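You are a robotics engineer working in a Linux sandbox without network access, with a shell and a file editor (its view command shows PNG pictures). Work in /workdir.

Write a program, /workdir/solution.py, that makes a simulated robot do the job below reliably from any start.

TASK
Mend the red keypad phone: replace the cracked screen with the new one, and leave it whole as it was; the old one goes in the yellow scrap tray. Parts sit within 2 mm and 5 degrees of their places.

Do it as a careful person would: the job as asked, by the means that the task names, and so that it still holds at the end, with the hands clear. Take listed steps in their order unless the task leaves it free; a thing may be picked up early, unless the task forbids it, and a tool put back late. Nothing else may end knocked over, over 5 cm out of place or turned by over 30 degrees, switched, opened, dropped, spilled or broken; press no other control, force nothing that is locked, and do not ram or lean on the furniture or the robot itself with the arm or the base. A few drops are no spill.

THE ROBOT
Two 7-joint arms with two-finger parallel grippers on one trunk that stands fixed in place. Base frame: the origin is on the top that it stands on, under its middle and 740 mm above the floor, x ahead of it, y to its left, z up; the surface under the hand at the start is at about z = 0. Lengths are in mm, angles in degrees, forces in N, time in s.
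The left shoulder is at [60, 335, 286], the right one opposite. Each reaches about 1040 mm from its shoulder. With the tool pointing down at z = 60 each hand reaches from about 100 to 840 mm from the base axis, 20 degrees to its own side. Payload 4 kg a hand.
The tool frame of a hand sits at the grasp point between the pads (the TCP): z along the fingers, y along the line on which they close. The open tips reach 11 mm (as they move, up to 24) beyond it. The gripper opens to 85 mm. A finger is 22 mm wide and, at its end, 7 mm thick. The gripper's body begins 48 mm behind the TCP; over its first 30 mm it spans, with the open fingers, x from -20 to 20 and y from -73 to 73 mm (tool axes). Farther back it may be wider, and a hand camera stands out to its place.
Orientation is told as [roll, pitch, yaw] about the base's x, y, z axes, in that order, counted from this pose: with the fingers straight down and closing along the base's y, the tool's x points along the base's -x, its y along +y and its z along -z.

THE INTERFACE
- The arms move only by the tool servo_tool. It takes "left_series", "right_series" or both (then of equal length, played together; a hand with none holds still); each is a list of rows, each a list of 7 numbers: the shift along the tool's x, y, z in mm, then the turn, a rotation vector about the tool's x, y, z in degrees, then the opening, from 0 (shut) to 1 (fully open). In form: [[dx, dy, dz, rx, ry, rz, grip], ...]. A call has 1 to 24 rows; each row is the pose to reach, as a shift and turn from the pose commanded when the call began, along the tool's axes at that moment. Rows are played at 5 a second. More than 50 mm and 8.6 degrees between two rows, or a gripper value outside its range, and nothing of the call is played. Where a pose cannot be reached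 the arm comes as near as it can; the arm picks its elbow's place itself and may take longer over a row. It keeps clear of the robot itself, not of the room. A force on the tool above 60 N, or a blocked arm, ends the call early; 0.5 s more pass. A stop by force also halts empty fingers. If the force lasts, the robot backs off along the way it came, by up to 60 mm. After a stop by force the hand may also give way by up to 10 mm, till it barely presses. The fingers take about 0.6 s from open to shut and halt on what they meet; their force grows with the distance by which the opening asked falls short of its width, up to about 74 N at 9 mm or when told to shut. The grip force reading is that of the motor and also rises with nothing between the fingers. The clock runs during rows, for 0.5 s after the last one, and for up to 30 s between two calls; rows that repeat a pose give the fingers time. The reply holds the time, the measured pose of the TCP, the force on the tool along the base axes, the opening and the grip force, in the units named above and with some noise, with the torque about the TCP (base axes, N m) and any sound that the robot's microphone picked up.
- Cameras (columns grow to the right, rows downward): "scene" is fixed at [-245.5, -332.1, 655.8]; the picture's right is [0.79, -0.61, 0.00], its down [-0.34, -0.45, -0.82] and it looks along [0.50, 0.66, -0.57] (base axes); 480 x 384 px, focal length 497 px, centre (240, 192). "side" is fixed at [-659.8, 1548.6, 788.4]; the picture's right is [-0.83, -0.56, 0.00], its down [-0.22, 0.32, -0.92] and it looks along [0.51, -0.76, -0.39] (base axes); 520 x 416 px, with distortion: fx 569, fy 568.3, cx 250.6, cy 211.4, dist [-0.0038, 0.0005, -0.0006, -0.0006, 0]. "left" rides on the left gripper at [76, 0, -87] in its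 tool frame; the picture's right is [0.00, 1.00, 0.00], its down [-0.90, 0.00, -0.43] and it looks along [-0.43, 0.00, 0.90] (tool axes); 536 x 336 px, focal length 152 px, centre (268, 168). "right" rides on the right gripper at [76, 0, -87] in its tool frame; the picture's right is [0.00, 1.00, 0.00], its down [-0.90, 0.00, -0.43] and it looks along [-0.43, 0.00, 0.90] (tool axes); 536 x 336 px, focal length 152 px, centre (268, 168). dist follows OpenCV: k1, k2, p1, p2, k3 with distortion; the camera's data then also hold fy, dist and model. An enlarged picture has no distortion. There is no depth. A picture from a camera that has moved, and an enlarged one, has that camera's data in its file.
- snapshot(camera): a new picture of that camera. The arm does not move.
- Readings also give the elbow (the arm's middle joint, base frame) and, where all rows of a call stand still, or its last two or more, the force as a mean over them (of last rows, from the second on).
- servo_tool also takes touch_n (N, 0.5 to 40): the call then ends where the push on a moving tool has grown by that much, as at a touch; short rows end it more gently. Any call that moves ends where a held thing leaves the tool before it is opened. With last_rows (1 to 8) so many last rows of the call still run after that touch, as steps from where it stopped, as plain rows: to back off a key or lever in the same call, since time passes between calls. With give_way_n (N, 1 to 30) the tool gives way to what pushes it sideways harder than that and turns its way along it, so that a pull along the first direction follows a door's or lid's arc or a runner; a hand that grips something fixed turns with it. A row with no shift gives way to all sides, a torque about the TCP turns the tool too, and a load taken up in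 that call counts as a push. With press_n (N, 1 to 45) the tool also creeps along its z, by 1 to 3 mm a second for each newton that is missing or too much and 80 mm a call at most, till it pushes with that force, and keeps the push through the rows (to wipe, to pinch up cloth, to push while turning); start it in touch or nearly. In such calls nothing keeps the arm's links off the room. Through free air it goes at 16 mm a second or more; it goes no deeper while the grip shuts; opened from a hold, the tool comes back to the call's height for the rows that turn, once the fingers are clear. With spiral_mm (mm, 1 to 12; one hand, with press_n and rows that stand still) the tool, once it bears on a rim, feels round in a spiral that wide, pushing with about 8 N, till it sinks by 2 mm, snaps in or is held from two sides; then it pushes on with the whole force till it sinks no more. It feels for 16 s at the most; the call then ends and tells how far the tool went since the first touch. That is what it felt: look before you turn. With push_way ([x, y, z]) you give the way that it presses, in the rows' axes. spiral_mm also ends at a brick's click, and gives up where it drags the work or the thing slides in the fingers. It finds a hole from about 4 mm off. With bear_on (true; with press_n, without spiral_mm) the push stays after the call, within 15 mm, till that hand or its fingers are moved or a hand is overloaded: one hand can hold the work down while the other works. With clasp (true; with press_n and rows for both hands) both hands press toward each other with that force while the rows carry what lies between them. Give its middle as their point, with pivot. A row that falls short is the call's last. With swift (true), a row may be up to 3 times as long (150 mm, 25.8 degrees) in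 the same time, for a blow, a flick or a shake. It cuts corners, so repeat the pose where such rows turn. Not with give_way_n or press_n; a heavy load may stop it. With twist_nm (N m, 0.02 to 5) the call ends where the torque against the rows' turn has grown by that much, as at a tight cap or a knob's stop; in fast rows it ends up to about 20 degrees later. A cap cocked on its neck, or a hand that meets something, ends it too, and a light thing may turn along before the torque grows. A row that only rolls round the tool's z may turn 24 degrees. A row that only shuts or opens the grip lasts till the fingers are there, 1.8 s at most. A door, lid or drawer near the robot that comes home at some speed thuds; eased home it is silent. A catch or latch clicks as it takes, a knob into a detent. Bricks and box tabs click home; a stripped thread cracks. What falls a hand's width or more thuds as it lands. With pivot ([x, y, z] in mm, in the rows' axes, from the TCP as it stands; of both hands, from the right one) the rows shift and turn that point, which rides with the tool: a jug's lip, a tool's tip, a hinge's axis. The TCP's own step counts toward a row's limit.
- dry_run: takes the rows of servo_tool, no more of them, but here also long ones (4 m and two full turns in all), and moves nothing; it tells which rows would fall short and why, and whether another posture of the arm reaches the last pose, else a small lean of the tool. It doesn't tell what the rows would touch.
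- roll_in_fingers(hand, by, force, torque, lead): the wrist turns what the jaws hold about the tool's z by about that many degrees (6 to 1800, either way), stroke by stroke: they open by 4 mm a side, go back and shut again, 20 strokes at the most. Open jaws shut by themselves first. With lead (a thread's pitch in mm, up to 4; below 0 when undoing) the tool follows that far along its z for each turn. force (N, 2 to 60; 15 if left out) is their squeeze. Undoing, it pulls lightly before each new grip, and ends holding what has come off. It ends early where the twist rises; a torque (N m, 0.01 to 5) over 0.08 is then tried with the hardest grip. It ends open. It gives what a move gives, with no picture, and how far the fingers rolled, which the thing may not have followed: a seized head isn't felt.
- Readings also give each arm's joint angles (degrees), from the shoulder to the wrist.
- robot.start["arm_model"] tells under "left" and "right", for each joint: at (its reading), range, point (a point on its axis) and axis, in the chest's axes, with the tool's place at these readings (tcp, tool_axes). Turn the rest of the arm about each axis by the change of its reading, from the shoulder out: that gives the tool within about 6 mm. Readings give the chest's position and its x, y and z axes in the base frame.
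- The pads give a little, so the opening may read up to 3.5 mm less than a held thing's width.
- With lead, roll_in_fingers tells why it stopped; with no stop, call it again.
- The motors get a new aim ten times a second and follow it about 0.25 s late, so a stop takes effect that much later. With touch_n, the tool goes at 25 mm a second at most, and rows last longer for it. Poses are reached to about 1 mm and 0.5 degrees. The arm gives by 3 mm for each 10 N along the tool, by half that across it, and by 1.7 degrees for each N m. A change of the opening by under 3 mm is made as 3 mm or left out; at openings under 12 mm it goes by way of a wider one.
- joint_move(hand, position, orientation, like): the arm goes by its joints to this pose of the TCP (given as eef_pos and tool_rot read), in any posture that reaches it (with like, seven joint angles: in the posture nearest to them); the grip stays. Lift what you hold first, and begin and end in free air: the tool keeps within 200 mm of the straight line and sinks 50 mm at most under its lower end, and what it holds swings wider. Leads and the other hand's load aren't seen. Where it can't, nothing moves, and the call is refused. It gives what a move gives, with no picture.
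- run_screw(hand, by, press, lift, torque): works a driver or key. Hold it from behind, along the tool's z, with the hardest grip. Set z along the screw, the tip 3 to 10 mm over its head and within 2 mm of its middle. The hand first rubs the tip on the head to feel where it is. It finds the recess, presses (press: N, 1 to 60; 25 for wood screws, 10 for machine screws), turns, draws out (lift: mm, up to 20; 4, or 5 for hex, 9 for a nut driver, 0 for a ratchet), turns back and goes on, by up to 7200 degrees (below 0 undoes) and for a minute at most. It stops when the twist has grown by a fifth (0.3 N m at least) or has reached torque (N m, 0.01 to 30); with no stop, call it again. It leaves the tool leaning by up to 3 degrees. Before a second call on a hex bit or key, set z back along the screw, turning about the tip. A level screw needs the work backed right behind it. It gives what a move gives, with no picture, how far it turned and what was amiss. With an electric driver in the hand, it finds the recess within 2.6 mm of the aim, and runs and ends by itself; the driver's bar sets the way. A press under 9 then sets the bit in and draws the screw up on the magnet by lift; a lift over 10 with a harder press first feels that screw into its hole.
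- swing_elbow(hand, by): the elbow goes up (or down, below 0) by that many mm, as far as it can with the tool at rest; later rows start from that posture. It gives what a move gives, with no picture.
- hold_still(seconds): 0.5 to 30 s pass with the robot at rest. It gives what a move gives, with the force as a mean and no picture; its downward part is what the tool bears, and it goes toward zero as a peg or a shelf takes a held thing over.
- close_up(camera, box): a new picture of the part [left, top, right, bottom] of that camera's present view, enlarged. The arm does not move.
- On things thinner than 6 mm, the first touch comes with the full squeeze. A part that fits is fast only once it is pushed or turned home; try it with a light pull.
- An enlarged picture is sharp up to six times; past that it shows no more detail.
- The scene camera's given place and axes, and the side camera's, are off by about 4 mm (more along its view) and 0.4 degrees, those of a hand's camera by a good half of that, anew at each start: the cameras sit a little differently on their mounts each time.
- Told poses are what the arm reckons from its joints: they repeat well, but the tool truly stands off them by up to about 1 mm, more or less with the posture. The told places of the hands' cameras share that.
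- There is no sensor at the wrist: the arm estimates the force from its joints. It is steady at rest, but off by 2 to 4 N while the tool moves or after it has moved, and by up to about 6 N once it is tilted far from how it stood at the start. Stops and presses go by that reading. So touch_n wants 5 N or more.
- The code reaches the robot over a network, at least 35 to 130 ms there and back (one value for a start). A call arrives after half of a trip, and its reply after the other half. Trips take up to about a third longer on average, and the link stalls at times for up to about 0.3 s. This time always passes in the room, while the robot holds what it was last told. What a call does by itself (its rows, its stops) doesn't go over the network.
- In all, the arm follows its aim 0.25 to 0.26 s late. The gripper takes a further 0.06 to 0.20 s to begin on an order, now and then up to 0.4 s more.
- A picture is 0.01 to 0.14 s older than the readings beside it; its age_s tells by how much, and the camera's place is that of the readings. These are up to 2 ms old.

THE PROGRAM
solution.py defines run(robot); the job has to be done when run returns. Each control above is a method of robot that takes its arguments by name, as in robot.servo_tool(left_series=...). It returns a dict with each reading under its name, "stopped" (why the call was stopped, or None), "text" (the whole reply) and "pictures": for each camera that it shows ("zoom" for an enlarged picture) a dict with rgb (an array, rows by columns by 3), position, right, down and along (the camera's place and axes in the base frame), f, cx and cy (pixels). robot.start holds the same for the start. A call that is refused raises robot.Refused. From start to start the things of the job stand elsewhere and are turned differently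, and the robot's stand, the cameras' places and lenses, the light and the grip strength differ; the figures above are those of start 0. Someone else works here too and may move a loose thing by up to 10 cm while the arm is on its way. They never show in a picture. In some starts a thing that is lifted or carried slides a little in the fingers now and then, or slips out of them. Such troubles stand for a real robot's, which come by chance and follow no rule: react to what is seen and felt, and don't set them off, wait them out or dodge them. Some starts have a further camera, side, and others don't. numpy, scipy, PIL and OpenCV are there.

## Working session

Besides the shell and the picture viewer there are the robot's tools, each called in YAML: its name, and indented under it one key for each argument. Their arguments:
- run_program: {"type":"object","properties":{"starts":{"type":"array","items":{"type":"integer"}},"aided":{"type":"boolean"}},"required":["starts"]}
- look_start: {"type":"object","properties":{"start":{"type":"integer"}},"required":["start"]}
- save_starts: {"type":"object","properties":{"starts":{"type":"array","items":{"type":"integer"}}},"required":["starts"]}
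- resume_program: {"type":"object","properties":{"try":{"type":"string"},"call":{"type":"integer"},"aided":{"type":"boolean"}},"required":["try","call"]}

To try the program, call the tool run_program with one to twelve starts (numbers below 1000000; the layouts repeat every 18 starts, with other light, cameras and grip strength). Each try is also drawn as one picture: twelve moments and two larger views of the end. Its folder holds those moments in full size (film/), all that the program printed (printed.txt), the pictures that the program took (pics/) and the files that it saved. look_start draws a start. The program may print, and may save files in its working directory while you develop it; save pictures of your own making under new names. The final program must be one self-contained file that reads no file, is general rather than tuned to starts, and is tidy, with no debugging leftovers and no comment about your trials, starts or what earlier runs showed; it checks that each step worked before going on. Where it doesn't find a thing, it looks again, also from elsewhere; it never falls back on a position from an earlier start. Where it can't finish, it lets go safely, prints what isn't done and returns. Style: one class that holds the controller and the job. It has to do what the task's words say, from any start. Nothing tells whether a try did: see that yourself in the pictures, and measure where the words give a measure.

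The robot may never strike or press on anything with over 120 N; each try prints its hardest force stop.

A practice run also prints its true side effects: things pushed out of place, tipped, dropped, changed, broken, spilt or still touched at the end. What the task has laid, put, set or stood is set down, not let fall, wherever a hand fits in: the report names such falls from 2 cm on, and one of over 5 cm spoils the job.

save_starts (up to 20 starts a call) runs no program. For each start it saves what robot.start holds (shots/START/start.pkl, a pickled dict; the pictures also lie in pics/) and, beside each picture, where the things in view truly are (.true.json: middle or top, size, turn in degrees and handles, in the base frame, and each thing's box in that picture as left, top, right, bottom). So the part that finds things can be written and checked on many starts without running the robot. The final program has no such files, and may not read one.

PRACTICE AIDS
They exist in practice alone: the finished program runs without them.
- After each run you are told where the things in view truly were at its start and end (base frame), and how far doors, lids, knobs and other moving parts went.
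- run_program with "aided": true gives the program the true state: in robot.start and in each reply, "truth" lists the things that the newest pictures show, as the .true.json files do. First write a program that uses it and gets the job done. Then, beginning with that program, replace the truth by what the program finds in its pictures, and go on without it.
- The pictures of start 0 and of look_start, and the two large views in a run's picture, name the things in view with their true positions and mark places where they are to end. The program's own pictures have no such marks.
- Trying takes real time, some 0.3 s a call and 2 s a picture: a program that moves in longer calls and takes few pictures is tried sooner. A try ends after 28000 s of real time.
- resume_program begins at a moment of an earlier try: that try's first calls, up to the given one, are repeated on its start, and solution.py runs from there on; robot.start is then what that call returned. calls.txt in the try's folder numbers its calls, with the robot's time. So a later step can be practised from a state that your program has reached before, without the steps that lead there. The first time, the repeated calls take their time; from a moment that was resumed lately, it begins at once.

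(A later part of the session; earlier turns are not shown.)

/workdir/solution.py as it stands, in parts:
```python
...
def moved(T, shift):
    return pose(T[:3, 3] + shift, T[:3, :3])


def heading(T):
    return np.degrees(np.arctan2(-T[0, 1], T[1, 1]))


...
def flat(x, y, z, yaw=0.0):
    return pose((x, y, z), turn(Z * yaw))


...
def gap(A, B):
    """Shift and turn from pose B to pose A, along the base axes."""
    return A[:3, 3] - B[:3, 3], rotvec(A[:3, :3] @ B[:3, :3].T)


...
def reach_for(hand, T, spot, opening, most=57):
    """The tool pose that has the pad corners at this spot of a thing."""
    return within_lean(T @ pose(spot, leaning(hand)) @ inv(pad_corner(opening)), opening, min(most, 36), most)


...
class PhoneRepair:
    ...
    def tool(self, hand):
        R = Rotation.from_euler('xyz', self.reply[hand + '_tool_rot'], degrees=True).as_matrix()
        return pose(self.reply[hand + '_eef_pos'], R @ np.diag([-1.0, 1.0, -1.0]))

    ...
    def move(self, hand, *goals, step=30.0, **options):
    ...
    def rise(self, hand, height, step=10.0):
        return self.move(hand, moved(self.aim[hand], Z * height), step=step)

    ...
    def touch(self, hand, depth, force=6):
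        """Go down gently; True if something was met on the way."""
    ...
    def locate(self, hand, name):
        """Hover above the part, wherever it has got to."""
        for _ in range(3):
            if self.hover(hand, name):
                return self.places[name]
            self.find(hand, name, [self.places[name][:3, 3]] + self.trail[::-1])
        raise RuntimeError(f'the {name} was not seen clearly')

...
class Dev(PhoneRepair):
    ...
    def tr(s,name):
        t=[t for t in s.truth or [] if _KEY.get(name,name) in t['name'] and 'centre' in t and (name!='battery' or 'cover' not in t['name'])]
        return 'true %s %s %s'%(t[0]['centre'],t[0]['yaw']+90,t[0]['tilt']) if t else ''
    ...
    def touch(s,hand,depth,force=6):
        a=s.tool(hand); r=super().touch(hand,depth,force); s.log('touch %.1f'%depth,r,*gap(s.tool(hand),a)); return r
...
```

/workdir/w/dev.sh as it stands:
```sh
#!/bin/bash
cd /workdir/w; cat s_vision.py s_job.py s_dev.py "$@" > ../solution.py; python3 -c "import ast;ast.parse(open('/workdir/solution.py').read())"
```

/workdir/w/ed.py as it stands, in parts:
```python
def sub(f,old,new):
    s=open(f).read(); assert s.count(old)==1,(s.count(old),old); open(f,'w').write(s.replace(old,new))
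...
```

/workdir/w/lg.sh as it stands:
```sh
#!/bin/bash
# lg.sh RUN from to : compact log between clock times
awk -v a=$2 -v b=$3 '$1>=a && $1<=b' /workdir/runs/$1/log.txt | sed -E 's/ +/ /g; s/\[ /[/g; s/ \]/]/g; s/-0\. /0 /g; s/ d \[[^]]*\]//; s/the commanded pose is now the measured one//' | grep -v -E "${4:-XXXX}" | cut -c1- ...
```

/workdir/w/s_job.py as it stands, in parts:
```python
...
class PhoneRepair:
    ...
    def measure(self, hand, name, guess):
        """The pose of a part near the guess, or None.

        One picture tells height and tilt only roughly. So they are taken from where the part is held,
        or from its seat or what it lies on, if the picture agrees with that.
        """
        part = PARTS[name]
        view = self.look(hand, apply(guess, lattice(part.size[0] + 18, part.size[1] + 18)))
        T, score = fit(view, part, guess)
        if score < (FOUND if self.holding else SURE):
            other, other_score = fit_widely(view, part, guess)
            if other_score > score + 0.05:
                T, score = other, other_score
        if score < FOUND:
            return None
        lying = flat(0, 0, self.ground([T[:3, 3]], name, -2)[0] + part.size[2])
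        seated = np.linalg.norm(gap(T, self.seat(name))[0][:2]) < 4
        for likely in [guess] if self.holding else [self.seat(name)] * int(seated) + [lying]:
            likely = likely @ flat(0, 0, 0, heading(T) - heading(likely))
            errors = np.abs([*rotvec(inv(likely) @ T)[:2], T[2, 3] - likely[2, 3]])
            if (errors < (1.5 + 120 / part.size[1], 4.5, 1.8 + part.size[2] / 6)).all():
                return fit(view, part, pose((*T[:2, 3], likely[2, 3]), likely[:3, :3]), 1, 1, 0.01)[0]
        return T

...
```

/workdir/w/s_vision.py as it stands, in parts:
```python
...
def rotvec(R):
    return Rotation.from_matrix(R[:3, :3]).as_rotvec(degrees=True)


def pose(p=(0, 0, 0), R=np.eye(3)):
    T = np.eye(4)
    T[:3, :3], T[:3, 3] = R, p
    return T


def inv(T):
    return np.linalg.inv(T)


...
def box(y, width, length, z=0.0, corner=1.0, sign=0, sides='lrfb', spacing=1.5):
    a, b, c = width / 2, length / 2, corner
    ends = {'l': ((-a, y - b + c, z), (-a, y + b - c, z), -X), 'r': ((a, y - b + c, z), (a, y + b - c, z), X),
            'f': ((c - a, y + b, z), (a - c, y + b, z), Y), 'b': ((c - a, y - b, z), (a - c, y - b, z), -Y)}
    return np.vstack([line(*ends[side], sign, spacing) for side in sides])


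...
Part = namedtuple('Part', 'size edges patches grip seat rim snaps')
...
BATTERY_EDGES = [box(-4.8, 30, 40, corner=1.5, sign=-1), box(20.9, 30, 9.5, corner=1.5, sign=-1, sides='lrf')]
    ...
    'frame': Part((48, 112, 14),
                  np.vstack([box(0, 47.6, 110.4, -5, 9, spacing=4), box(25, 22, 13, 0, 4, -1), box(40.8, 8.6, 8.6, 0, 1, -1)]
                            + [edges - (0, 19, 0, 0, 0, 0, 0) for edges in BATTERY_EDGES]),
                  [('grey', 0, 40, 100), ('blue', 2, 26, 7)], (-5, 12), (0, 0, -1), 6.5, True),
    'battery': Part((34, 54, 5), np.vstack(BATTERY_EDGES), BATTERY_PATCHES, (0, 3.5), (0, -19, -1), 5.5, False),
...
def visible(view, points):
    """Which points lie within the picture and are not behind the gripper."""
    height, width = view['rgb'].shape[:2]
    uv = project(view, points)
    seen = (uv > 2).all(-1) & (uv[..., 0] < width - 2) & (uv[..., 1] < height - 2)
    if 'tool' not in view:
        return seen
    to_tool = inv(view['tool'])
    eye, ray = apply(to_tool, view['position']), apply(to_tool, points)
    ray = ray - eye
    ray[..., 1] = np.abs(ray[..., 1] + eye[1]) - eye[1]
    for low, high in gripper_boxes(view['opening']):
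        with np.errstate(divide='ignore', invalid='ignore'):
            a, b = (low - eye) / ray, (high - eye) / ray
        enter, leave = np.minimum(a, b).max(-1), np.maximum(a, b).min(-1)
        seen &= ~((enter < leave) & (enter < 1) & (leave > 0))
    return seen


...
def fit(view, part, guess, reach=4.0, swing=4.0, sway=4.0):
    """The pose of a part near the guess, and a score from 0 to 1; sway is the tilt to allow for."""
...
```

```bash
cd /workdir/w; cat ed.py; grep -n "battery\|BATTERY\|ring(" s_job.py s_vision.py s_dev.py; grep -rn "Refused" ../runs/*/printed.txt | head -3; grep -n "Refused" x_*.py | head
```

```text
def sub(f,old,new):
    s=open(f).read(); assert s.count(old)==1,(s.count(old),old); open(f,'w').write(s.replace(old,new))
def between(f,a,b,new):
    s=open(f).read(); i=s.index(a); j=s.index(b,i+1); open(f,'w').write(s[:i]+new+s[j:])
J='/workdir/w/s_job.py'; V='/workdir/w/s_vision.py'; D='/workdir/w/s_dev.py'
s_vision.py:106:def ring(y, radius, z=0.0, sign=0):
s_vision.py:117:BATTERY_EDGES = [box(-4.8, 30, 40, corner=1.5, sign=-1), box(20.9, 30, 9.5, corner=1.5, sign=-1, sides='lrf')]
s_vision.py:118:BATTERY_PATCHES = [('grey', -4.6, 26, 36), ('blue', 21, 26, 7)]
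s_vision.py:119:BATTERY_IN_FRAME = pose((0, -19, 0))
s_vision.py:123:                             box(40, 48, 16, -1, sides='lr'), box(-40, 48, 16, -1, sides='lr'), ring(41, 5.4, 0, 1)]),
s_vision.py:127:                            + [edges - (0, 19, 0, 0, 0, 0, 0) for edges in BATTERY_EDGES]),
s_vision.py:129:    'battery': Part((34, 54, 5), np.vstack(BATTERY_EDGES), BATTERY_PATCHES, (0, 3.5), (0, -19, -1), 5.5, False),
s_dev.py:6:_KEY={'cover':'red battery cover','frame':'inner frame','board':'keypad board','plate':'backing plate','bare frame':'inner frame'}
s_dev.py:26:        t=[t for t in s.truth or [] if _KEY.get(name,name) in t['name'] and 'centre' in t and (name!='battery' or 'cover' not in t['name'])]
```

```bash
cd /workdir/w; python3 - <<'E'
from ed import *
sub(J,"""            errors = np.abs([*rotvec(inv(likely) @ T)[:2], T[2, 3] - likely[2, 3]])
            if (errors < (1.5 + 120 / part.size[1], 4.5, 1.8 + part.size[2] / 6)).all():
                return fit(view, part, pose((*T[:2, 3], likely[2, 3]), likely[:3, :3]), 1, 1, 0.01)[0]
""","""            skew = np.abs(rotvec(inv(likely) @ T)[:2] / (1.5 + 120 / part.size[1], 4.5)).max()
            if skew < 1.6 and abs(T[2, 3] - likely[2, 3]) < 1.8 + part.size[2] / 6:
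                kept, kept_score = fit(view, part, pose((*T[:2, 3], likely[2, 3]), likely[:3, :3]), 1, 1, 0.01)
                if skew < 1 or kept_score > score - 0.09:
                    return kept
""")
sub(V,"""BATTERY_EDGES = [box(-4.8, 30, 40, corner=1.5, sign=-1), box(20.9, 30, 9.5, corner=1.5, sign=-1, sides='lrf')]
BATTERY_PATCHES = [('grey', -4.6, 26, 36), ('blue', 21, 26, 7)]
BATTERY_IN_FRAME = pose((0, -19, 0))
""","""BATTERY_EDGES = [box(-23.8, 30, 40, corner=1.5, sign=-1), box(1.9, 30, 9.5, corner=1.5, sign=-1, sides='lrf')]
""")
sub(V,"""                  np.vstack([box(0, 47.6, 110.4, -5, 9, spacing=4), box(25, 22, 13, 0, 4, -1), box(40.8, 8.6, 8.6, 0, 1, -1)]
                            + [edges - (0, 19, 0, 0, 0, 0, 0) for edges in BATTERY_EDGES]),
""","""                  np.vstack([box(0, 47.6, 110.4, -5, 9, spacing=4), box(25, 22, 13, 0, 4, -1),
                             box(40.8, 8.6, 8.6, 0, 1, -1), *BATTERY_EDGES]),
""")
sub(V,"""    'battery': Part((34, 54, 5), np.vstack(BATTERY_EDGES), BATTERY_PATCHES, (0, 3.5), (0, -19, -1), 5.5, False),
""","")
sub(V,"""    if 'tool' not in view:
        return seen
""","")
E
cat > x_ref.py <<'E'

_old_run=run
def run(robot):
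    print('Refused attr', robot.Refused, issubclass(robot.Refused, Exception))
    _old_run(robot)
E
./dev.sh x_drop.py x_ref.py; awk 'length>120' s_vision.py s_job.py | wc -l
```

```text
5
```

run_program:
  starts: [15,1,8,10,11,17,14,5]
  aided: true

```text
start 15: the program ran to its end; ended at 563 s after 475 calls; force stops 0; side effects: none; picture: runs/046_start15/film.png
truly, at the start (base frame, mm): new screen middle [215.0, 205.0, 13.0], turned -92.0 degrees; red faceplate middle [175.0, 340.0, 19.0], turned -90.0 degrees; inner frame middle [175.0, 340.0, 24.0], turned -90.0 degrees; red battery cover middle [175.0, 340.0, 24.0], turned -90.0 degrees; yellow scrap tray top [80.0, 155.0, 4.0], turned -90.0 degrees; keypad phone leaflet middle [463.0, 235.0, 133.0], turned -84.0 degrees; screen rest middle [210.0, 205.0, 6.0], turned -92.0 degrees; ribbed rest middle [155.0, 540.0, 6.0], turned -90.0 degrees
truly, at the end (base frame, mm): new screen middle [175.0, 366.0, 18.0], turned -90.0 degrees; red faceplate middle [175.0, 340.0, 19.0], turned -90.0 degrees; inner frame middle [175.0, 340.0, 24.0], turned -90.0 degrees; red battery cover middle [175.0, 340.0, 24.0], turned -90.0 degrees; cracked screen middle [75.0, 157.0, 6.0], turned -56.0 degrees; yellow scrap tray top [80.0, 155.0, 4.0], turned -90.0 degrees; ribbed rest middle [156.0, 539.0, 6.0], turned -90.0 degrees; screen rest middle [215.0, 205.0, 6.0], turned -91.0 degrees; yellow scrap tray middle [80.0, 155.0, 13.0], turned -90.0 degrees; keypad phone leaflet middle [463.0, 235.0, 133.0], turned -84.0 degrees
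Refused attr <class '__main__.Refused'> True
Done: the phone is whole with its new screen, and the cracked one is in the scrap tray.
562.9 R4p |fra@65 157,485,-5: F c- |cra@157 189,535,-14: F c- F |new@201 224,200,-7: F c- |new@244 185,406,-1: F c- |cra@313 233,452,-15: F c- |boa@395 176,433,22: F c- p28 p32 |cov@502 173,394,17: F c- p20

start 1: the program ran to its end; ended at 606 s after 499 calls; force stops 0; side effects: none; picture: runs/046_start1/film.png
truly, at the start (base frame, mm): new screen middle [310.0, 284.0, 13.0], turned -96.0 degrees; red faceplate middle [175.0, 340.0, 19.0], turned -90.0 degrees; inner frame middle [175.0, 340.0, 24.0], turned -90.0 degrees; red battery cover middle [175.0, 340.0, 24.0], turned -90.0 degrees; yellow scrap tray top [80.0, 155.0, 4.0], turned -90.0 degrees; keypad phone leaflet middle [486.0, 246.0, 133.0], turned -83.0 degrees; screen rest middle [305.0, 284.0, 6.0], turned -96.0 degrees; ribbed rest middle [155.0, 540.0, 6.0], turned -90.0 degrees; yellow scrap tray middle [80.0, 155.0, 13.0], turned -90.0 degrees
truly, at the end (base frame, mm): new screen middle [175.0, 366.0, 18.0], turned -90.0 degrees; red faceplate middle [175.0, 340.0, 19.0], turned -90.0 degrees; inner frame middle [175.0, 340.0, 24.0], turned -90.0 degrees; red battery cover middle [175.0, 340.0, 24.0], turned -90.0 degrees; cracked screen middle [76.0, 158.0, 6.0], turned -55.0 degrees; yellow scrap tray top [80.0, 155.0, 4.0], turned -90.0 degrees; ribbed rest middle [156.0, 538.0, 6.0], turned -90.0 degrees; yellow scrap tray middle [80.0, 155.0, 13.0], turned -90.0 degrees; screen rest middle [305.0, 284.0, 6.0], turned -96.0 degrees; keypad phone leaflet middle [486.0, 246.0, 133.0], turned -83.0 degrees
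Refused attr <class '__main__.Refused'> True
Done: the phone is whole with its new screen, and the cracked one is in the scrap tray.
606.1 R6p |fra@68 171,470,1: F c- |boa@114 203,490,-5: F c- |pla@164 188,535,-7: F c- |cra@199 179,408,-14: F c- F |cra@316 216,163,18: F c- |pla@367 193,568,-10: F c- |boa@424 233,533,-9: F c- p20 |fra@488 168,415,-21: F c- g(-0.18, 57) p38- p41 p18

start 8: the program ran to its end; ended at 656 s after 544 calls; force stops 0; side effects: none; picture: runs/046_start8/film.png
truly, at the start (base frame, mm): new screen middle [224.0, 166.0, 13.0], turned -76.0 degrees; red faceplate middle [175.0, 340.0, 19.0], turned -90.0 degrees; inner frame middle [175.0, 340.0, 24.0], turned -90.0 degrees; red battery cover middle [175.0, 340.0, 24.0], turned -90.0 degrees; yellow scrap tray top [80.0, 155.0, 4.0], turned -90.0 degrees; keypad phone leaflet middle [471.0, 376.0, 133.0], turned -79.0 degrees; screen rest middle [219.0, 165.0, 6.0], turned -76.0 degrees; ribbed rest middle [155.0, 540.0, 6.0], turned -90.0 degrees; yellow scrap tray middle [80.0, 155.0, 13.0], turned -90.0 degrees
truly, at the end (base frame, mm): new screen middle [175.0, 366.0, 18.0], turned -90.0 degrees; red faceplate middle [175.0, 340.0, 19.0], turned -90.0 degrees; inner frame middle [175.0, 340.0, 24.0], turned -90.0 degrees; red battery cover middle [175.0, 340.0, 24.0], turned -90.0 degrees; cracked screen middle [76.0, 155.0, 6.0], turned -54.0 degrees; yellow scrap tray top [80.0, 155.0, 4.0], turned -90.0 degrees; screen rest middle [219.0, 165.0, 6.0], turned -76.0 degrees; ribbed rest middle [156.0, 539.0, 6.0], turned -90.0 degrees; yellow scrap tray middle [80.0, 155.0, 13.0], turned -90.0 degrees; keypad phone leaflet middle [471.0, 376.0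, 133.0], turned -79.0 degrees
Refused attr <class '__main__.Refused'> True
Done: the phone is whole with its new screen, and the cracked one is in the scrap tray.
656.3 R5p |fra@64 164,410,-22: F c- g(-0.18, 57) |boa@113 234,531,-5: F c- |pla@156 195,567,-14: F c- |cra@196 195,527,2: F c- F |new@269 180,373,3: F c- g(0.34, 57) |new@290 164,433,-17: F c- g(0, 38) |cra@365 253,463,20: F c- |pla@423 187,492,0: F c- p22 |fra@518 181,333,-11: F c- p24 |cov@598 186,443,-9: F c- p12

start 10: the program ran to its end; ended at 351 s after 278 calls; force stops 0; side effects: none; picture: runs/046_start10/film.png
truly, at the start (base frame, mm): new screen middle [281.0, 300.0, 13.0], turned -78.0 degrees; red faceplate middle [175.0, 340.0, 19.0], turned -90.0 degrees; inner frame middle [175.0, 340.0, 24.0], turned -90.0 degrees; red battery cover middle [175.0, 340.0, 24.0], turned -90.0 degrees; yellow scrap tray top [80.0, 155.0, 4.0], turned -90.0 degrees; keypad phone leaflet middle [456.0, 223.0, 133.0], turned -85.0 degrees; screen rest middle [276.0, 299.0, 6.0], turned -78.0 degrees; ribbed rest middle [155.0, 540.0, 6.0], turned -90.0 degrees; yellow scrap tray middle [80.0, 155.0, 13.0], turned -90.0 degrees
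truly, at the end (base frame, mm): key mat middle [175.0, 315.0, 19.0], turned -90.0 degrees; new screen middle [281.0, 300.0, 13.0], turned -78.0 degrees; backing plate middle [171.0, 539.0, 12.0], turned -87.0 degrees; keypad battery middle [122.0, 533.0, 23.0], turned -90.0 degrees; red faceplate middle [175.0, 340.0, 19.0], turned -90.0 degrees; keypad board middle [252.0, 557.0, 12.0], turned -90.0 degrees; inner frame middle [122.0, 552.0, 18.0], turned -90.0 degrees; red battery cover middle [52.0, 557.0, 19.0], turned -90.0 degrees; cracked screen middle [175.0, 366.0, 18.0], turned -90.0 degrees; yellow scrap tray top [80.0, 155.0, 4.0], turned -90.0 degrees; ribbed rest middle [155.0, 540.0, 6.0], turned -90.0 degrees; screen rest middle [276.0, 299.0, 6.0], turned -78.0 degrees; keypad phone leaflet middle [456.0, 223.0, 133.0], turned -85.0 degrees; yellow scrap tray middle [80.0, 155.0, 13.0], turned -90.0 degrees
Refused attr <class '__main__.Refused'> True
Stopped: the plate could not be picked up. Not done: take the phone apart, bring the new screen, fit the new screen, scrap the cracked screen, fit the plate, fit the board, fit the frame, fit the cover, draw the hand back.
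351.0 |cov@41 65,538,22: F c- R5p |fra@92 171,460,6: F c- |pla@173 172,539,2: F c- g(0, 24) r- drag F r- r- drag F r- g(-0.34, 24) r- drag F g(-0.34, 24) r- g(-0.34, 24) r- drag F g(-0.34, 24) r- g(-0.18, 24) r- drag F g(-0.18, 24) r- g(-0.18, 24) r-

start 11: the program ran to its end; ended at 645 s after 531 calls; force stops 0; side effects: none; picture: runs/046_start11/film.png
truly, at the start (base frame, mm): new screen middle [208.0, 155.0, 13.0], turned -71.0 degrees; red faceplate middle [175.0, 340.0, 19.0], turned -90.0 degrees; inner frame middle [175.0, 340.0, 24.0], turned -90.0 degrees; red battery cover middle [175.0, 340.0, 24.0], turned -90.0 degrees; yellow scrap tray top [80.0, 155.0, 4.0], turned -90.0 degrees; keypad phone leaflet middle [429.0, 310.0, 133.0], turned -92.0 degrees; screen rest middle [204.0, 153.0, 6.0], turned -71.0 degrees; yellow scrap tray middle [80.0, 155.0, 13.0], turned -90.0 degrees; ribbed rest middle [155.0, 540.0, 6.0], turned -90.0 degrees
truly, at the end (base frame, mm): new screen middle [175.0, 366.0, 18.0], turned -90.0 degrees; red faceplate middle [175.0, 340.0, 19.0], turned -90.0 degrees; inner frame middle [175.0, 340.0, 24.0], turned -90.0 degrees; red battery cover middle [175.0, 340.0, 24.0], turned -90.0 degrees; cracked screen middle [75.0, 157.0, 6.0], turned -55.0 degrees; yellow scrap tray top [80.0, 155.0, 4.0], turned -90.0 degrees; screen rest middle [204.0, 153.0, 6.0], turned -71.0 degrees; ribbed rest middle [157.0, 540.0, 6.0], turned -90.0 degrees; yellow scrap tray middle [80.0, 155.0, 13.0], turned -90.0 degrees; keypad phone leaflet middle [429.0, 310.0, 133.0], turned -92.0 degrees
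Refused attr <class '__main__.Refused'> True
Done: the phone is whole with its new screen, and the cracked one is in the scrap tray.
645.1 |cov@34 176,450,-14: F c- R4p |pla@142 181,532,5: F c- F |new@213 262,442,-16: F c- |new@254 168,434,13: F c- |pla@363 166,398,-6: F c- g(-0.18, 57) !the held thing left th F c- g(0, 38) |boa@458 214,482,13: F c- !the held thing left th F c- p17 !the held thing left th F c- g(0.34, 57) p26 p13

start 17: the program ran to its end; ended at 595 s after 476 calls; force stops 0; side effects: none; picture: runs/046_start17/film.png
truly, at the start (base frame, mm): new screen middle [266.0, 262.0, 13.0], turned -91.0 degrees; red faceplate middle [175.0, 340.0, 19.0], turned -90.0 degrees; inner frame middle [175.0, 340.0, 24.0], turned -90.0 degrees; red battery cover middle [175.0, 340.0, 24.0], turned -90.0 degrees; yellow scrap tray top [80.0, 155.0, 4.0], turned -90.0 degrees; keypad phone leaflet middle [423.0, 312.0, 133.0], turned -92.0 degrees; screen rest middle [261.0, 262.0, 6.0], turned -91.0 degrees; ribbed rest middle [155.0, 540.0, 6.0], turned -90.0 degrees
truly, at the end (base frame, mm): new screen middle [175.0, 366.0, 18.0], turned -90.0 degrees; red faceplate middle [175.0, 340.0, 19.0], turned -90.0 degrees; inner frame middle [175.0, 340.0, 24.0], turned -90.0 degrees; red battery cover middle [175.0, 340.0, 24.0], turned -90.0 degrees; cracked screen middle [76.0, 159.0, 6.0], turned -55.0 degrees; yellow scrap tray top [80.0, 155.0, 4.0], turned -90.0 degrees; ribbed rest middle [155.0, 540.0, 6.0], turned -90.0 degrees; screen rest middle [261.0, 262.0, 6.0], turned -91.0 degrees; yellow scrap tray middle [80.0, 155.0, 13.0], turned -90.0 degrees; keypad phone leaflet middle [423.0, 312.0, 133.0], turned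 -92.0 degrees
Refused attr <class '__main__.Refused'> True
Done: the phone is whole with its new screen, and the cracked one is in the scrap tray.
595.4 |cov@40 168,365,2: F c- g(0.18, 57) R5p |pla@161 174,540,2: F c- g(-0.18, 24) F drag F F |cra@328 259,324,13: F c- |pla@384 176,449,-2: F c- g(0, 24) p19 |fra@487 156,489,12: F c- p34- p33 p13

start 14: the program ran to its end; ended at 567 s after 479 calls; force stops 0; side effects: none; picture: runs/046_start14/film.png
truly, at the start (base frame, mm): new screen middle [256.0, 141.0, 13.0], turned -83.0 degrees; red faceplate middle [175.0, 340.0, 19.0], turned -90.0 degrees; inner frame middle [175.0, 340.0, 24.0], turned -90.0 degrees; red battery cover middle [175.0, 340.0, 24.0], turned -90.0 degrees; yellow scrap tray top [80.0, 155.0, 4.0], turned -90.0 degrees; keypad phone leaflet middle [448.0, 399.0, 133.0], turned -82.0 degrees; screen rest middle [251.0, 140.0, 6.0], turned -83.0 degrees; ribbed rest middle [155.0, 540.0, 6.0], turned -90.0 degrees
truly, at the end (base frame, mm): new screen middle [175.0, 366.0, 18.0], turned -90.0 degrees; red faceplate middle [175.0, 340.0, 19.0], turned -90.0 degrees; inner frame middle [175.0, 340.0, 24.0], turned -90.0 degrees; red battery cover middle [175.0, 340.0, 24.0], turned -90.0 degrees; cracked screen middle [76.0, 156.0, 6.0], turned -55.0 degrees; yellow scrap tray top [80.0, 155.0, 4.0], turned -90.0 degrees; screen rest middle [251.0, 140.0, 6.0], turned -83.0 degrees; ribbed rest middle [155.0, 541.0, 6.0], turned -90.0 degrees; yellow scrap tray middle [80.0, 155.0, 13.0], turned -90.0 degrees; keypad phone leaflet middle [448.0, 399.0, 133.0], turned -82.0 degrees
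Refused attr <class '__main__.Refused'> True
Done: the phone is whole with its new screen, and the cracked one is in the scrap tray.
566.6 |cov@35 75,540,-2: F c- R6p |boa@106 171,461,-13: F c- g(-0.18, 57) !the held thing left th |pla@153 179,443,1: F c- g(0.18, 57) F |new@226 256,378,-14: F c- g(0, 38) |new@271 174,436,15: F c- |cra@341 245,330,-21: F c- g(0.34, 57) |pla@398 170,419,-6: F c- g(0.18, 57) p19 p34- p40 p16

start 5: the program ran to its end; ended at 587 s after 461 calls; force stops 0; side effects: none; picture: runs/046_start5/film.png
truly, at the start (base frame, mm): new screen middle [267.0, 202.0, 13.0], turned -111.0 degrees; inner frame middle [175.0, 340.0, 24.0], turned -90.0 degrees; red battery cover middle [175.0, 340.0, 24.0], turned -90.0 degrees; yellow scrap tray top [80.0, 155.0, 4.0], turned -90.0 degrees; keypad phone leaflet middle [461.0, 362.0, 133.0], turned -100.0 degrees; screen rest middle [262.0, 204.0, 6.0], turned -111.0 degrees; ribbed rest middle [155.0, 540.0, 6.0], turned -90.0 degrees; yellow scrap tray middle [80.0, 155.0, 13.0], turned -90.0 degrees
truly, at the end (base frame, mm): new screen middle [175.0, 366.0, 18.0], turned -90.0 degrees; inner frame middle [175.0, 340.0, 24.0], turned -90.0 degrees; red battery cover middle [175.0, 340.0, 24.0], turned -90.0 degrees; cracked screen middle [78.0, 153.0, 6.0], turned -55.0 degrees; yellow scrap tray top [80.0, 155.0, 4.0], turned -90.0 degrees; ribbed rest middle [155.0, 539.0, 6.0], turned -90.0 degrees; screen rest middle [260.0, 203.0, 6.0], turned -111.0 degrees; yellow scrap tray middle [80.0, 155.0, 13.0], turned -90.0 degrees; keypad phone leaflet middle [461.0, 362.0, 133.0], turned -100.0 degrees
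Refused attr <class '__main__.Refused'> True
Done: the phone is whole with its new screen, and the cracked one is in the scrap tray.
587.0 |cov@33 173,377,13: F c- R5p |boa@113 219,526,-21: F c- |pla@159 182,582,-13: F c- |cra@202 171,403,-13: F c- g(0.18, 57) F |new@255 249,267,-7: F c- g(0, 38) |cra@361 231,178,22: F c- g(0.34, 24) p18 |fra@483 185,430,-1: F c- p33 p26
```

```bash
cd /workdir/w; ./lg.sh 046_start10 165 262 'settle' | head -70
```

```text
 165.7 < reach_down True
 168.3 measure #27 plate [175.02 365.98 29.27] r[0.3 -0.19 -0.36] free 0.99 dz -0.1 true [175.0, 365.0, 28.0] 0.0 0 w 33.8
 168.3 < pick True
 168.3 > carry [185.42 587.62 12.53] r[0. 0. 0.]
 173.4 ** |pla@173 172,539,2:
 178.6 > find left plate ..
 180.0 < found #28 [171.9 538.98 13.6] r[0. 0. 2.51] true [172.0, 538.0, 12.0] 3.0 0
 180.0 < carry False
 180.0 > pick left plate
 183.3 measure #29 plate [172.03 538.66 12.53] r[0. 0. 2.48] free 0.97 dz -0.9 true [172.0, 538.0, 12.0] 3.0 0 w 44.3
 183.3 > choose_grip left plate ..
 183.3 < choose_grip (0, 24)
 183.3 > reach_down left plate .. 0
 188.7 touch 9.8 True [0.3 0.4 -6.4] [0.09 0.19 0.02]
 188.7 < reach_down True
 192.2 measure #30 plate [170.37 538.59 12.53] r[0. 0. 2.92] free 0.99 dz -0.6 true [170.0, 538.0, 12.0] 3.0 0 w 44.6
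 192.2 > choose_grip left plate ..
 192.2 < choose_grip (0, 57)
 192.2 > reach_down left plate .. 0.25
 196.1 touch 18.7 True [0.4 0. -7.] [-0.11 0.12 -0.05]
 196.1 < reach_down False
 198.0 measure #31 plate [170.11 538.77 12.53] r[0. 0. 2.95] free 1.00 dz -0.6 true [170.0, 538.0, 12.0] 3.0 0 w 44.3
 198.0 > drag left plate
 202.8 touch 20.0 True [-0.1 0.7 -14.] [0. 0. 0.1]
 208.0 measure #32 plate None free 0.19 dz 1.8 d None true [171.0, 538.0, 12.0] 3.0 0 w 44.3
 208.0 > find left plate ..
 210.0 < found #33 [170.58 539.57 14.34] r[0. 0. 2.91] true [171.0, 538.0, 12.0] 3.0 0
 213.9 measure #34 plate [170.17 538.33 12.52] r[0. 0. 2.75] free 0.99 dz -0.8 true [171.0, 538.0, 12.0] 3.0 0 w 44.3
 213.9 > choose_grip left plate ..
 213.9 < choose_grip (0, 57)
 213.9 > reach_down left plate .. 0.5
 217.8 touch 19.2 True [0.3 0.5 -7.4] [0 0.06 0.02]
 217.8 < reach_down False
 219.7 measure #35 plate [170.46 538.77 12.53] r[0. 0. 2.89] free 1.00 dz -0.4 true [171.0, 538.0, 12.0] 3.0 0 w 44.3
 219.7 > choose_grip left plate ..
 219.7 < choose_grip (0, 57)
 219.7 > reach_down left plate .. 0
 224.9 touch 18.2 True [0.2 0.6 -7.8] [-0.21 0.25 0.09]
 224.9 < reach_down False
 226.8 measure #36 plate [170.37 538.75 12.53] r[0. 0. 2.92] free 0.96 dz -1.0 true [171.0, 538.0, 12.0] 3.0 0 w 44.3
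 226.8 > drag left plate
 231.5 touch 20.0 True [-0.1 0.8 -13.6] [0. -0.06 0.08]
 236.8 measure #37 plate None free 0.18 dz 3.0 d None true [171.0, 539.0, 12.0] 3.0 0 w 44.3
 236.8 > find left plate ..
 238.9 < found #38 [170.52 539.63 14.37] r[0. 0. 2.87] true [171.0, 539.0, 12.0] 3.0 0
 242.4 measure #39 plate [170.52 538.99 12.53] r[0. 0 2.8] free 1.00 dz -0.6 true [171.0, 539.0, 12.0] 3.0 0 w 43.6
 242.4 > choose_grip left plate ..
 242.4 < choose_grip (0, 57)
 242.4 > reach_down left plate .. -0.2
 247.5 touch 18.6 True [0.3 0.3 -7.3] [-0.11 0.19 -0.03]
 247.5 < reach_down False
 249.4 measure #40 plate [170.73 538.66 12.52] r[0. 0. 2.95] free 0.96 dz -0.9 true [171.0, 539.0, 12.0] 3.0 0 w 43.6
 249.4 > choose_grip left plate ..
 249.4 < choose_grip (-0.34, 24)
 249.4 > reach_down left plate .. 0.8
 253.8 touch 11.4 True [0.3 0. -0.1] [0. 0. 0.]
 253.8 < reach_down False
 257.1 measure #41 plate [170.7 538.97 12.53] r[0. 0. 2.91] free 0.96 dz -0.7 true [171.0, 539.0, 12.0] 3.0 0 w 43.6
 257.1 > drag left plate
 261.8 touch 20.0 True [0.2 0.1 -14.4] [0. 0. 0.]
```

```bash
cd /workdir/w; grep -n "held thing" ../runs/046_start11/log.txt ../runs/046_start14/log.txt | cut -c1-220; grep -l "held thing" ../runs/0[34]*/log.txt | tr '\n' ' '
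```

```text
../runs/046_start11/log.txt:299: 398.7    !! left stopped in row 16 (left hand): the held thing left the tool; the commanded pose is now the measured one [] [173.5 432.8  54.5] goal [174.39 377.12  55.25]
../runs/046_start11/log.txt:371: 476.9     !! left stopped in row 7 (left hand): the held thing left the tool; the commanded pose is now the measured one [] [241.8 546.2  42.3] goal [252.65 567.72  42.31]
../runs/046_start11/log.txt:429: 548.5    !! left stopped in row 19 (left hand): the held thing left the tool; the commanded pose is now the measured one [] [174.9 358.9  56.1] goal [175.07 344.3   56.33]
../runs/046_start14/log.txt:115: 151.9     !! left stopped in row 9 (left hand): the held thing left the tool; the commanded pose is now the measured one [] [175.8 459.8  49.5] goal [179.93 506.9   46.1 ]
../runs/030_start1/log.txt ../runs/030_start15/log.txt ../runs/030_start16/log.txt ../runs/030_start2/log.txt ../runs/034_start1/log.txt ../runs/034_start12/log.txt ../runs/034_start14/log.txt ../runs/038_start15/log.txt ../runs/038_start4/log.txt ../runs/042_start14/log.txt ../runs/042_start16/log.txt ../runs/042_start7/log.txt ../runs/044_start0/log.txt ../runs/044_start14/log.txt ../runs/044_start5/log.txt ../runs/045_start0/log.txt ../runs/045_start14/log.txt ../runs/046_start11/log.txt ../runs/046_start14/log.txt 
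```

```bash
cd /workdir/w; cat res.py; cat > x_t.py <<'E'

def trial(d):
    hand,name='left','plate'
    for way,force in (((16,0,0),7),((-16,0,0),7),((16,0,0),3),((16,0,0),15),((0,16,0),7),((16,0,0),25)):
        T=d.locate(hand,name); a=d.tr(name)
        level=flat(*T[:3,3],heading(T))
        d.asked[hand]=0
        d.move(hand,moved(reach_for(hand,level,(0,0,0),0),Z*14),step=4)
        if d.touch(hand,20):
            t0=d.tool(hand)
            d.move(hand,moved(d.aim[hand],way),step=2,loaded=True,press_n=force,push_way=(-d.aim[hand][2,:3]).tolist())
            print(way,force,'tool moved',gap(d.tool(hand),t0)[0],d.reply['left_ft_force'],d.reply['stopped'])
            d.aim[hand]=d.tool(hand)
        d.rise(hand,15)
        d.locate(hand,name); print('   ',a,'->',d.tr(name))
E
python3 res.py 046_start10 198.0 "trial(d)"; cat x_t.py >> ../solution.py
```

```text
# res.py RUN clock 'python statement using d' : builds solution.py that resumes at the last saved state <= clock; prints the call number
import sys,pickle,base64,subprocess
run,t=sys.argv[1],float(sys.argv[2])
S=[s for s in pickle.load(open(f'/workdir/runs/{run}/states.pkl','rb')) if s[0]<=t+0.06]
s=[x for x in S if x[0]==S[-1][0]][-1]
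calls=[l.split() for l in open(f'/workdir/runs/{run}/calls.txt') if l[0].isdigit()]
c=[c for c in calls if float(c[1])<=s[0]+0.06 and c[3]=='servo_tool'][-1]
open('/workdir/w/x_res.py','w').write(f'''
import base64 as _b
def run(robot):
    d=Dev(robot); d.__dict__.update(_pk.loads(_b.b64decode({base64.b64encode(s[2])!r})))
    try:
        {sys.argv[3]}
    except Exception: print(_tb.format_exc()[-400:])
    _finish(d)
''')
subprocess.run(['/workdir/w/dev.sh','x_res.py']); print(s[:2],'call',c[0])
(198.0, ('drag', 'left', 'plate')) call 152
```

resume_program:
  try: "046_start10"
  call: 152
  aided: true

```text
start 10: the program ran to its end; ended at 260 s after 50 calls; force stops 0; side effects: none; picture: runs/047_start10/film.png
truly, at the start (base frame, mm): new screen middle [281.0, 300.0, 13.0], turned -78.0 degrees; red faceplate middle [175.0, 340.0, 19.0], turned -90.0 degrees; inner frame middle [175.0, 340.0, 24.0], turned -90.0 degrees; red battery cover middle [175.0, 340.0, 24.0], turned -90.0 degrees; yellow scrap tray top [80.0, 155.0, 4.0], turned -90.0 degrees; keypad phone leaflet middle [456.0, 223.0, 133.0], turned -85.0 degrees; screen rest middle [276.0, 299.0, 6.0], turned -78.0 degrees; ribbed rest middle [155.0, 540.0, 6.0], turned -90.0 degrees; yellow scrap tray middle [80.0, 155.0, 13.0], turned -90.0 degrees
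truly, at the end (base frame, mm): key mat middle [175.0, 315.0, 19.0], turned -90.0 degrees; new screen middle [281.0, 300.0, 13.0], turned -78.0 degrees; backing plate middle [172.0, 538.0, 12.0], turned -87.0 degrees; keypad battery middle [121.0, 533.0, 23.0], turned -89.0 degrees; red faceplate middle [175.0, 340.0, 19.0], turned -90.0 degrees; keypad board middle [252.0, 557.0, 12.0], turned -90.0 degrees; inner frame middle [121.0, 552.0, 18.0], turned -89.0 degrees; red battery cover middle [52.0, 557.0, 19.0], turned -90.0 degrees; cracked screen middle [175.0, 366.0, 18.0], turned -90.0 degrees; yellow scrap tray top [80.0, 155.0, 4.0], turned -90.0 degrees; ribbed rest middle [156.0, 540.0, 6.0], turned -90.0 degrees; screen rest middle [276.0, 299.0, 6.0], turned -78.0 degrees; keypad phone leaflet middle [456.0, 223.0, 133.0], turned -85.0 degrees; yellow scrap tray middle [80.0, 155.0, 13.0], turned -90.0 degrees
(16, 0, 0) 7 tool moved [14.2  0.8 -0.2] [-2.6, 0.2, 5.2] None
    true [170.0, 538.0, 12.0] 3.0 0 -> true [171.0, 538.0, 12.0] 3.0 0
(-16, 0, 0) 7 tool moved [-14.3  -0.3  -0.1] [5.6, 2.4, 8.0] None
    true [171.0, 538.0, 12.0] 3.0 0 -> true [171.0, 538.0, 12.0] 3.0 0
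(16, 0, 0) 3 tool moved [15.2 -0.2 -0.2] [-1.4, 1.9, 2.4] None
    true [171.0, 538.0, 12.0] 3.0 0 -> true [171.0, 538.0, 12.0] 3.0 0
(16, 0, 0) 15 tool moved [12.5 -0.1 -0.4] [-6.6, 1.0, 14.7] None
    true [171.0, 538.0, 12.0] 3.0 0 -> true [171.0, 538.0, 12.0] 3.0 0
(0, 16, 0) 7 tool moved [ 1.  14.7 -0.4] [1.2, -1.8, 6.5] None
    true [171.0, 538.0, 12.0] 3.0 0 -> true [171.0, 538.0, 12.0] 3.0 0
(16, 0, 0) 25 tool moved [10.5  0.7 -0.5] [-13.0, 0.1, 24.1] None
    true [171.0, 538.0, 12.0] 3.0 0 -> true [172.0, 538.0, 12.0] 3.0 0
259.9
```

```bash
cd /workdir/w; ./dev.sh
```

```text
(no output)
```

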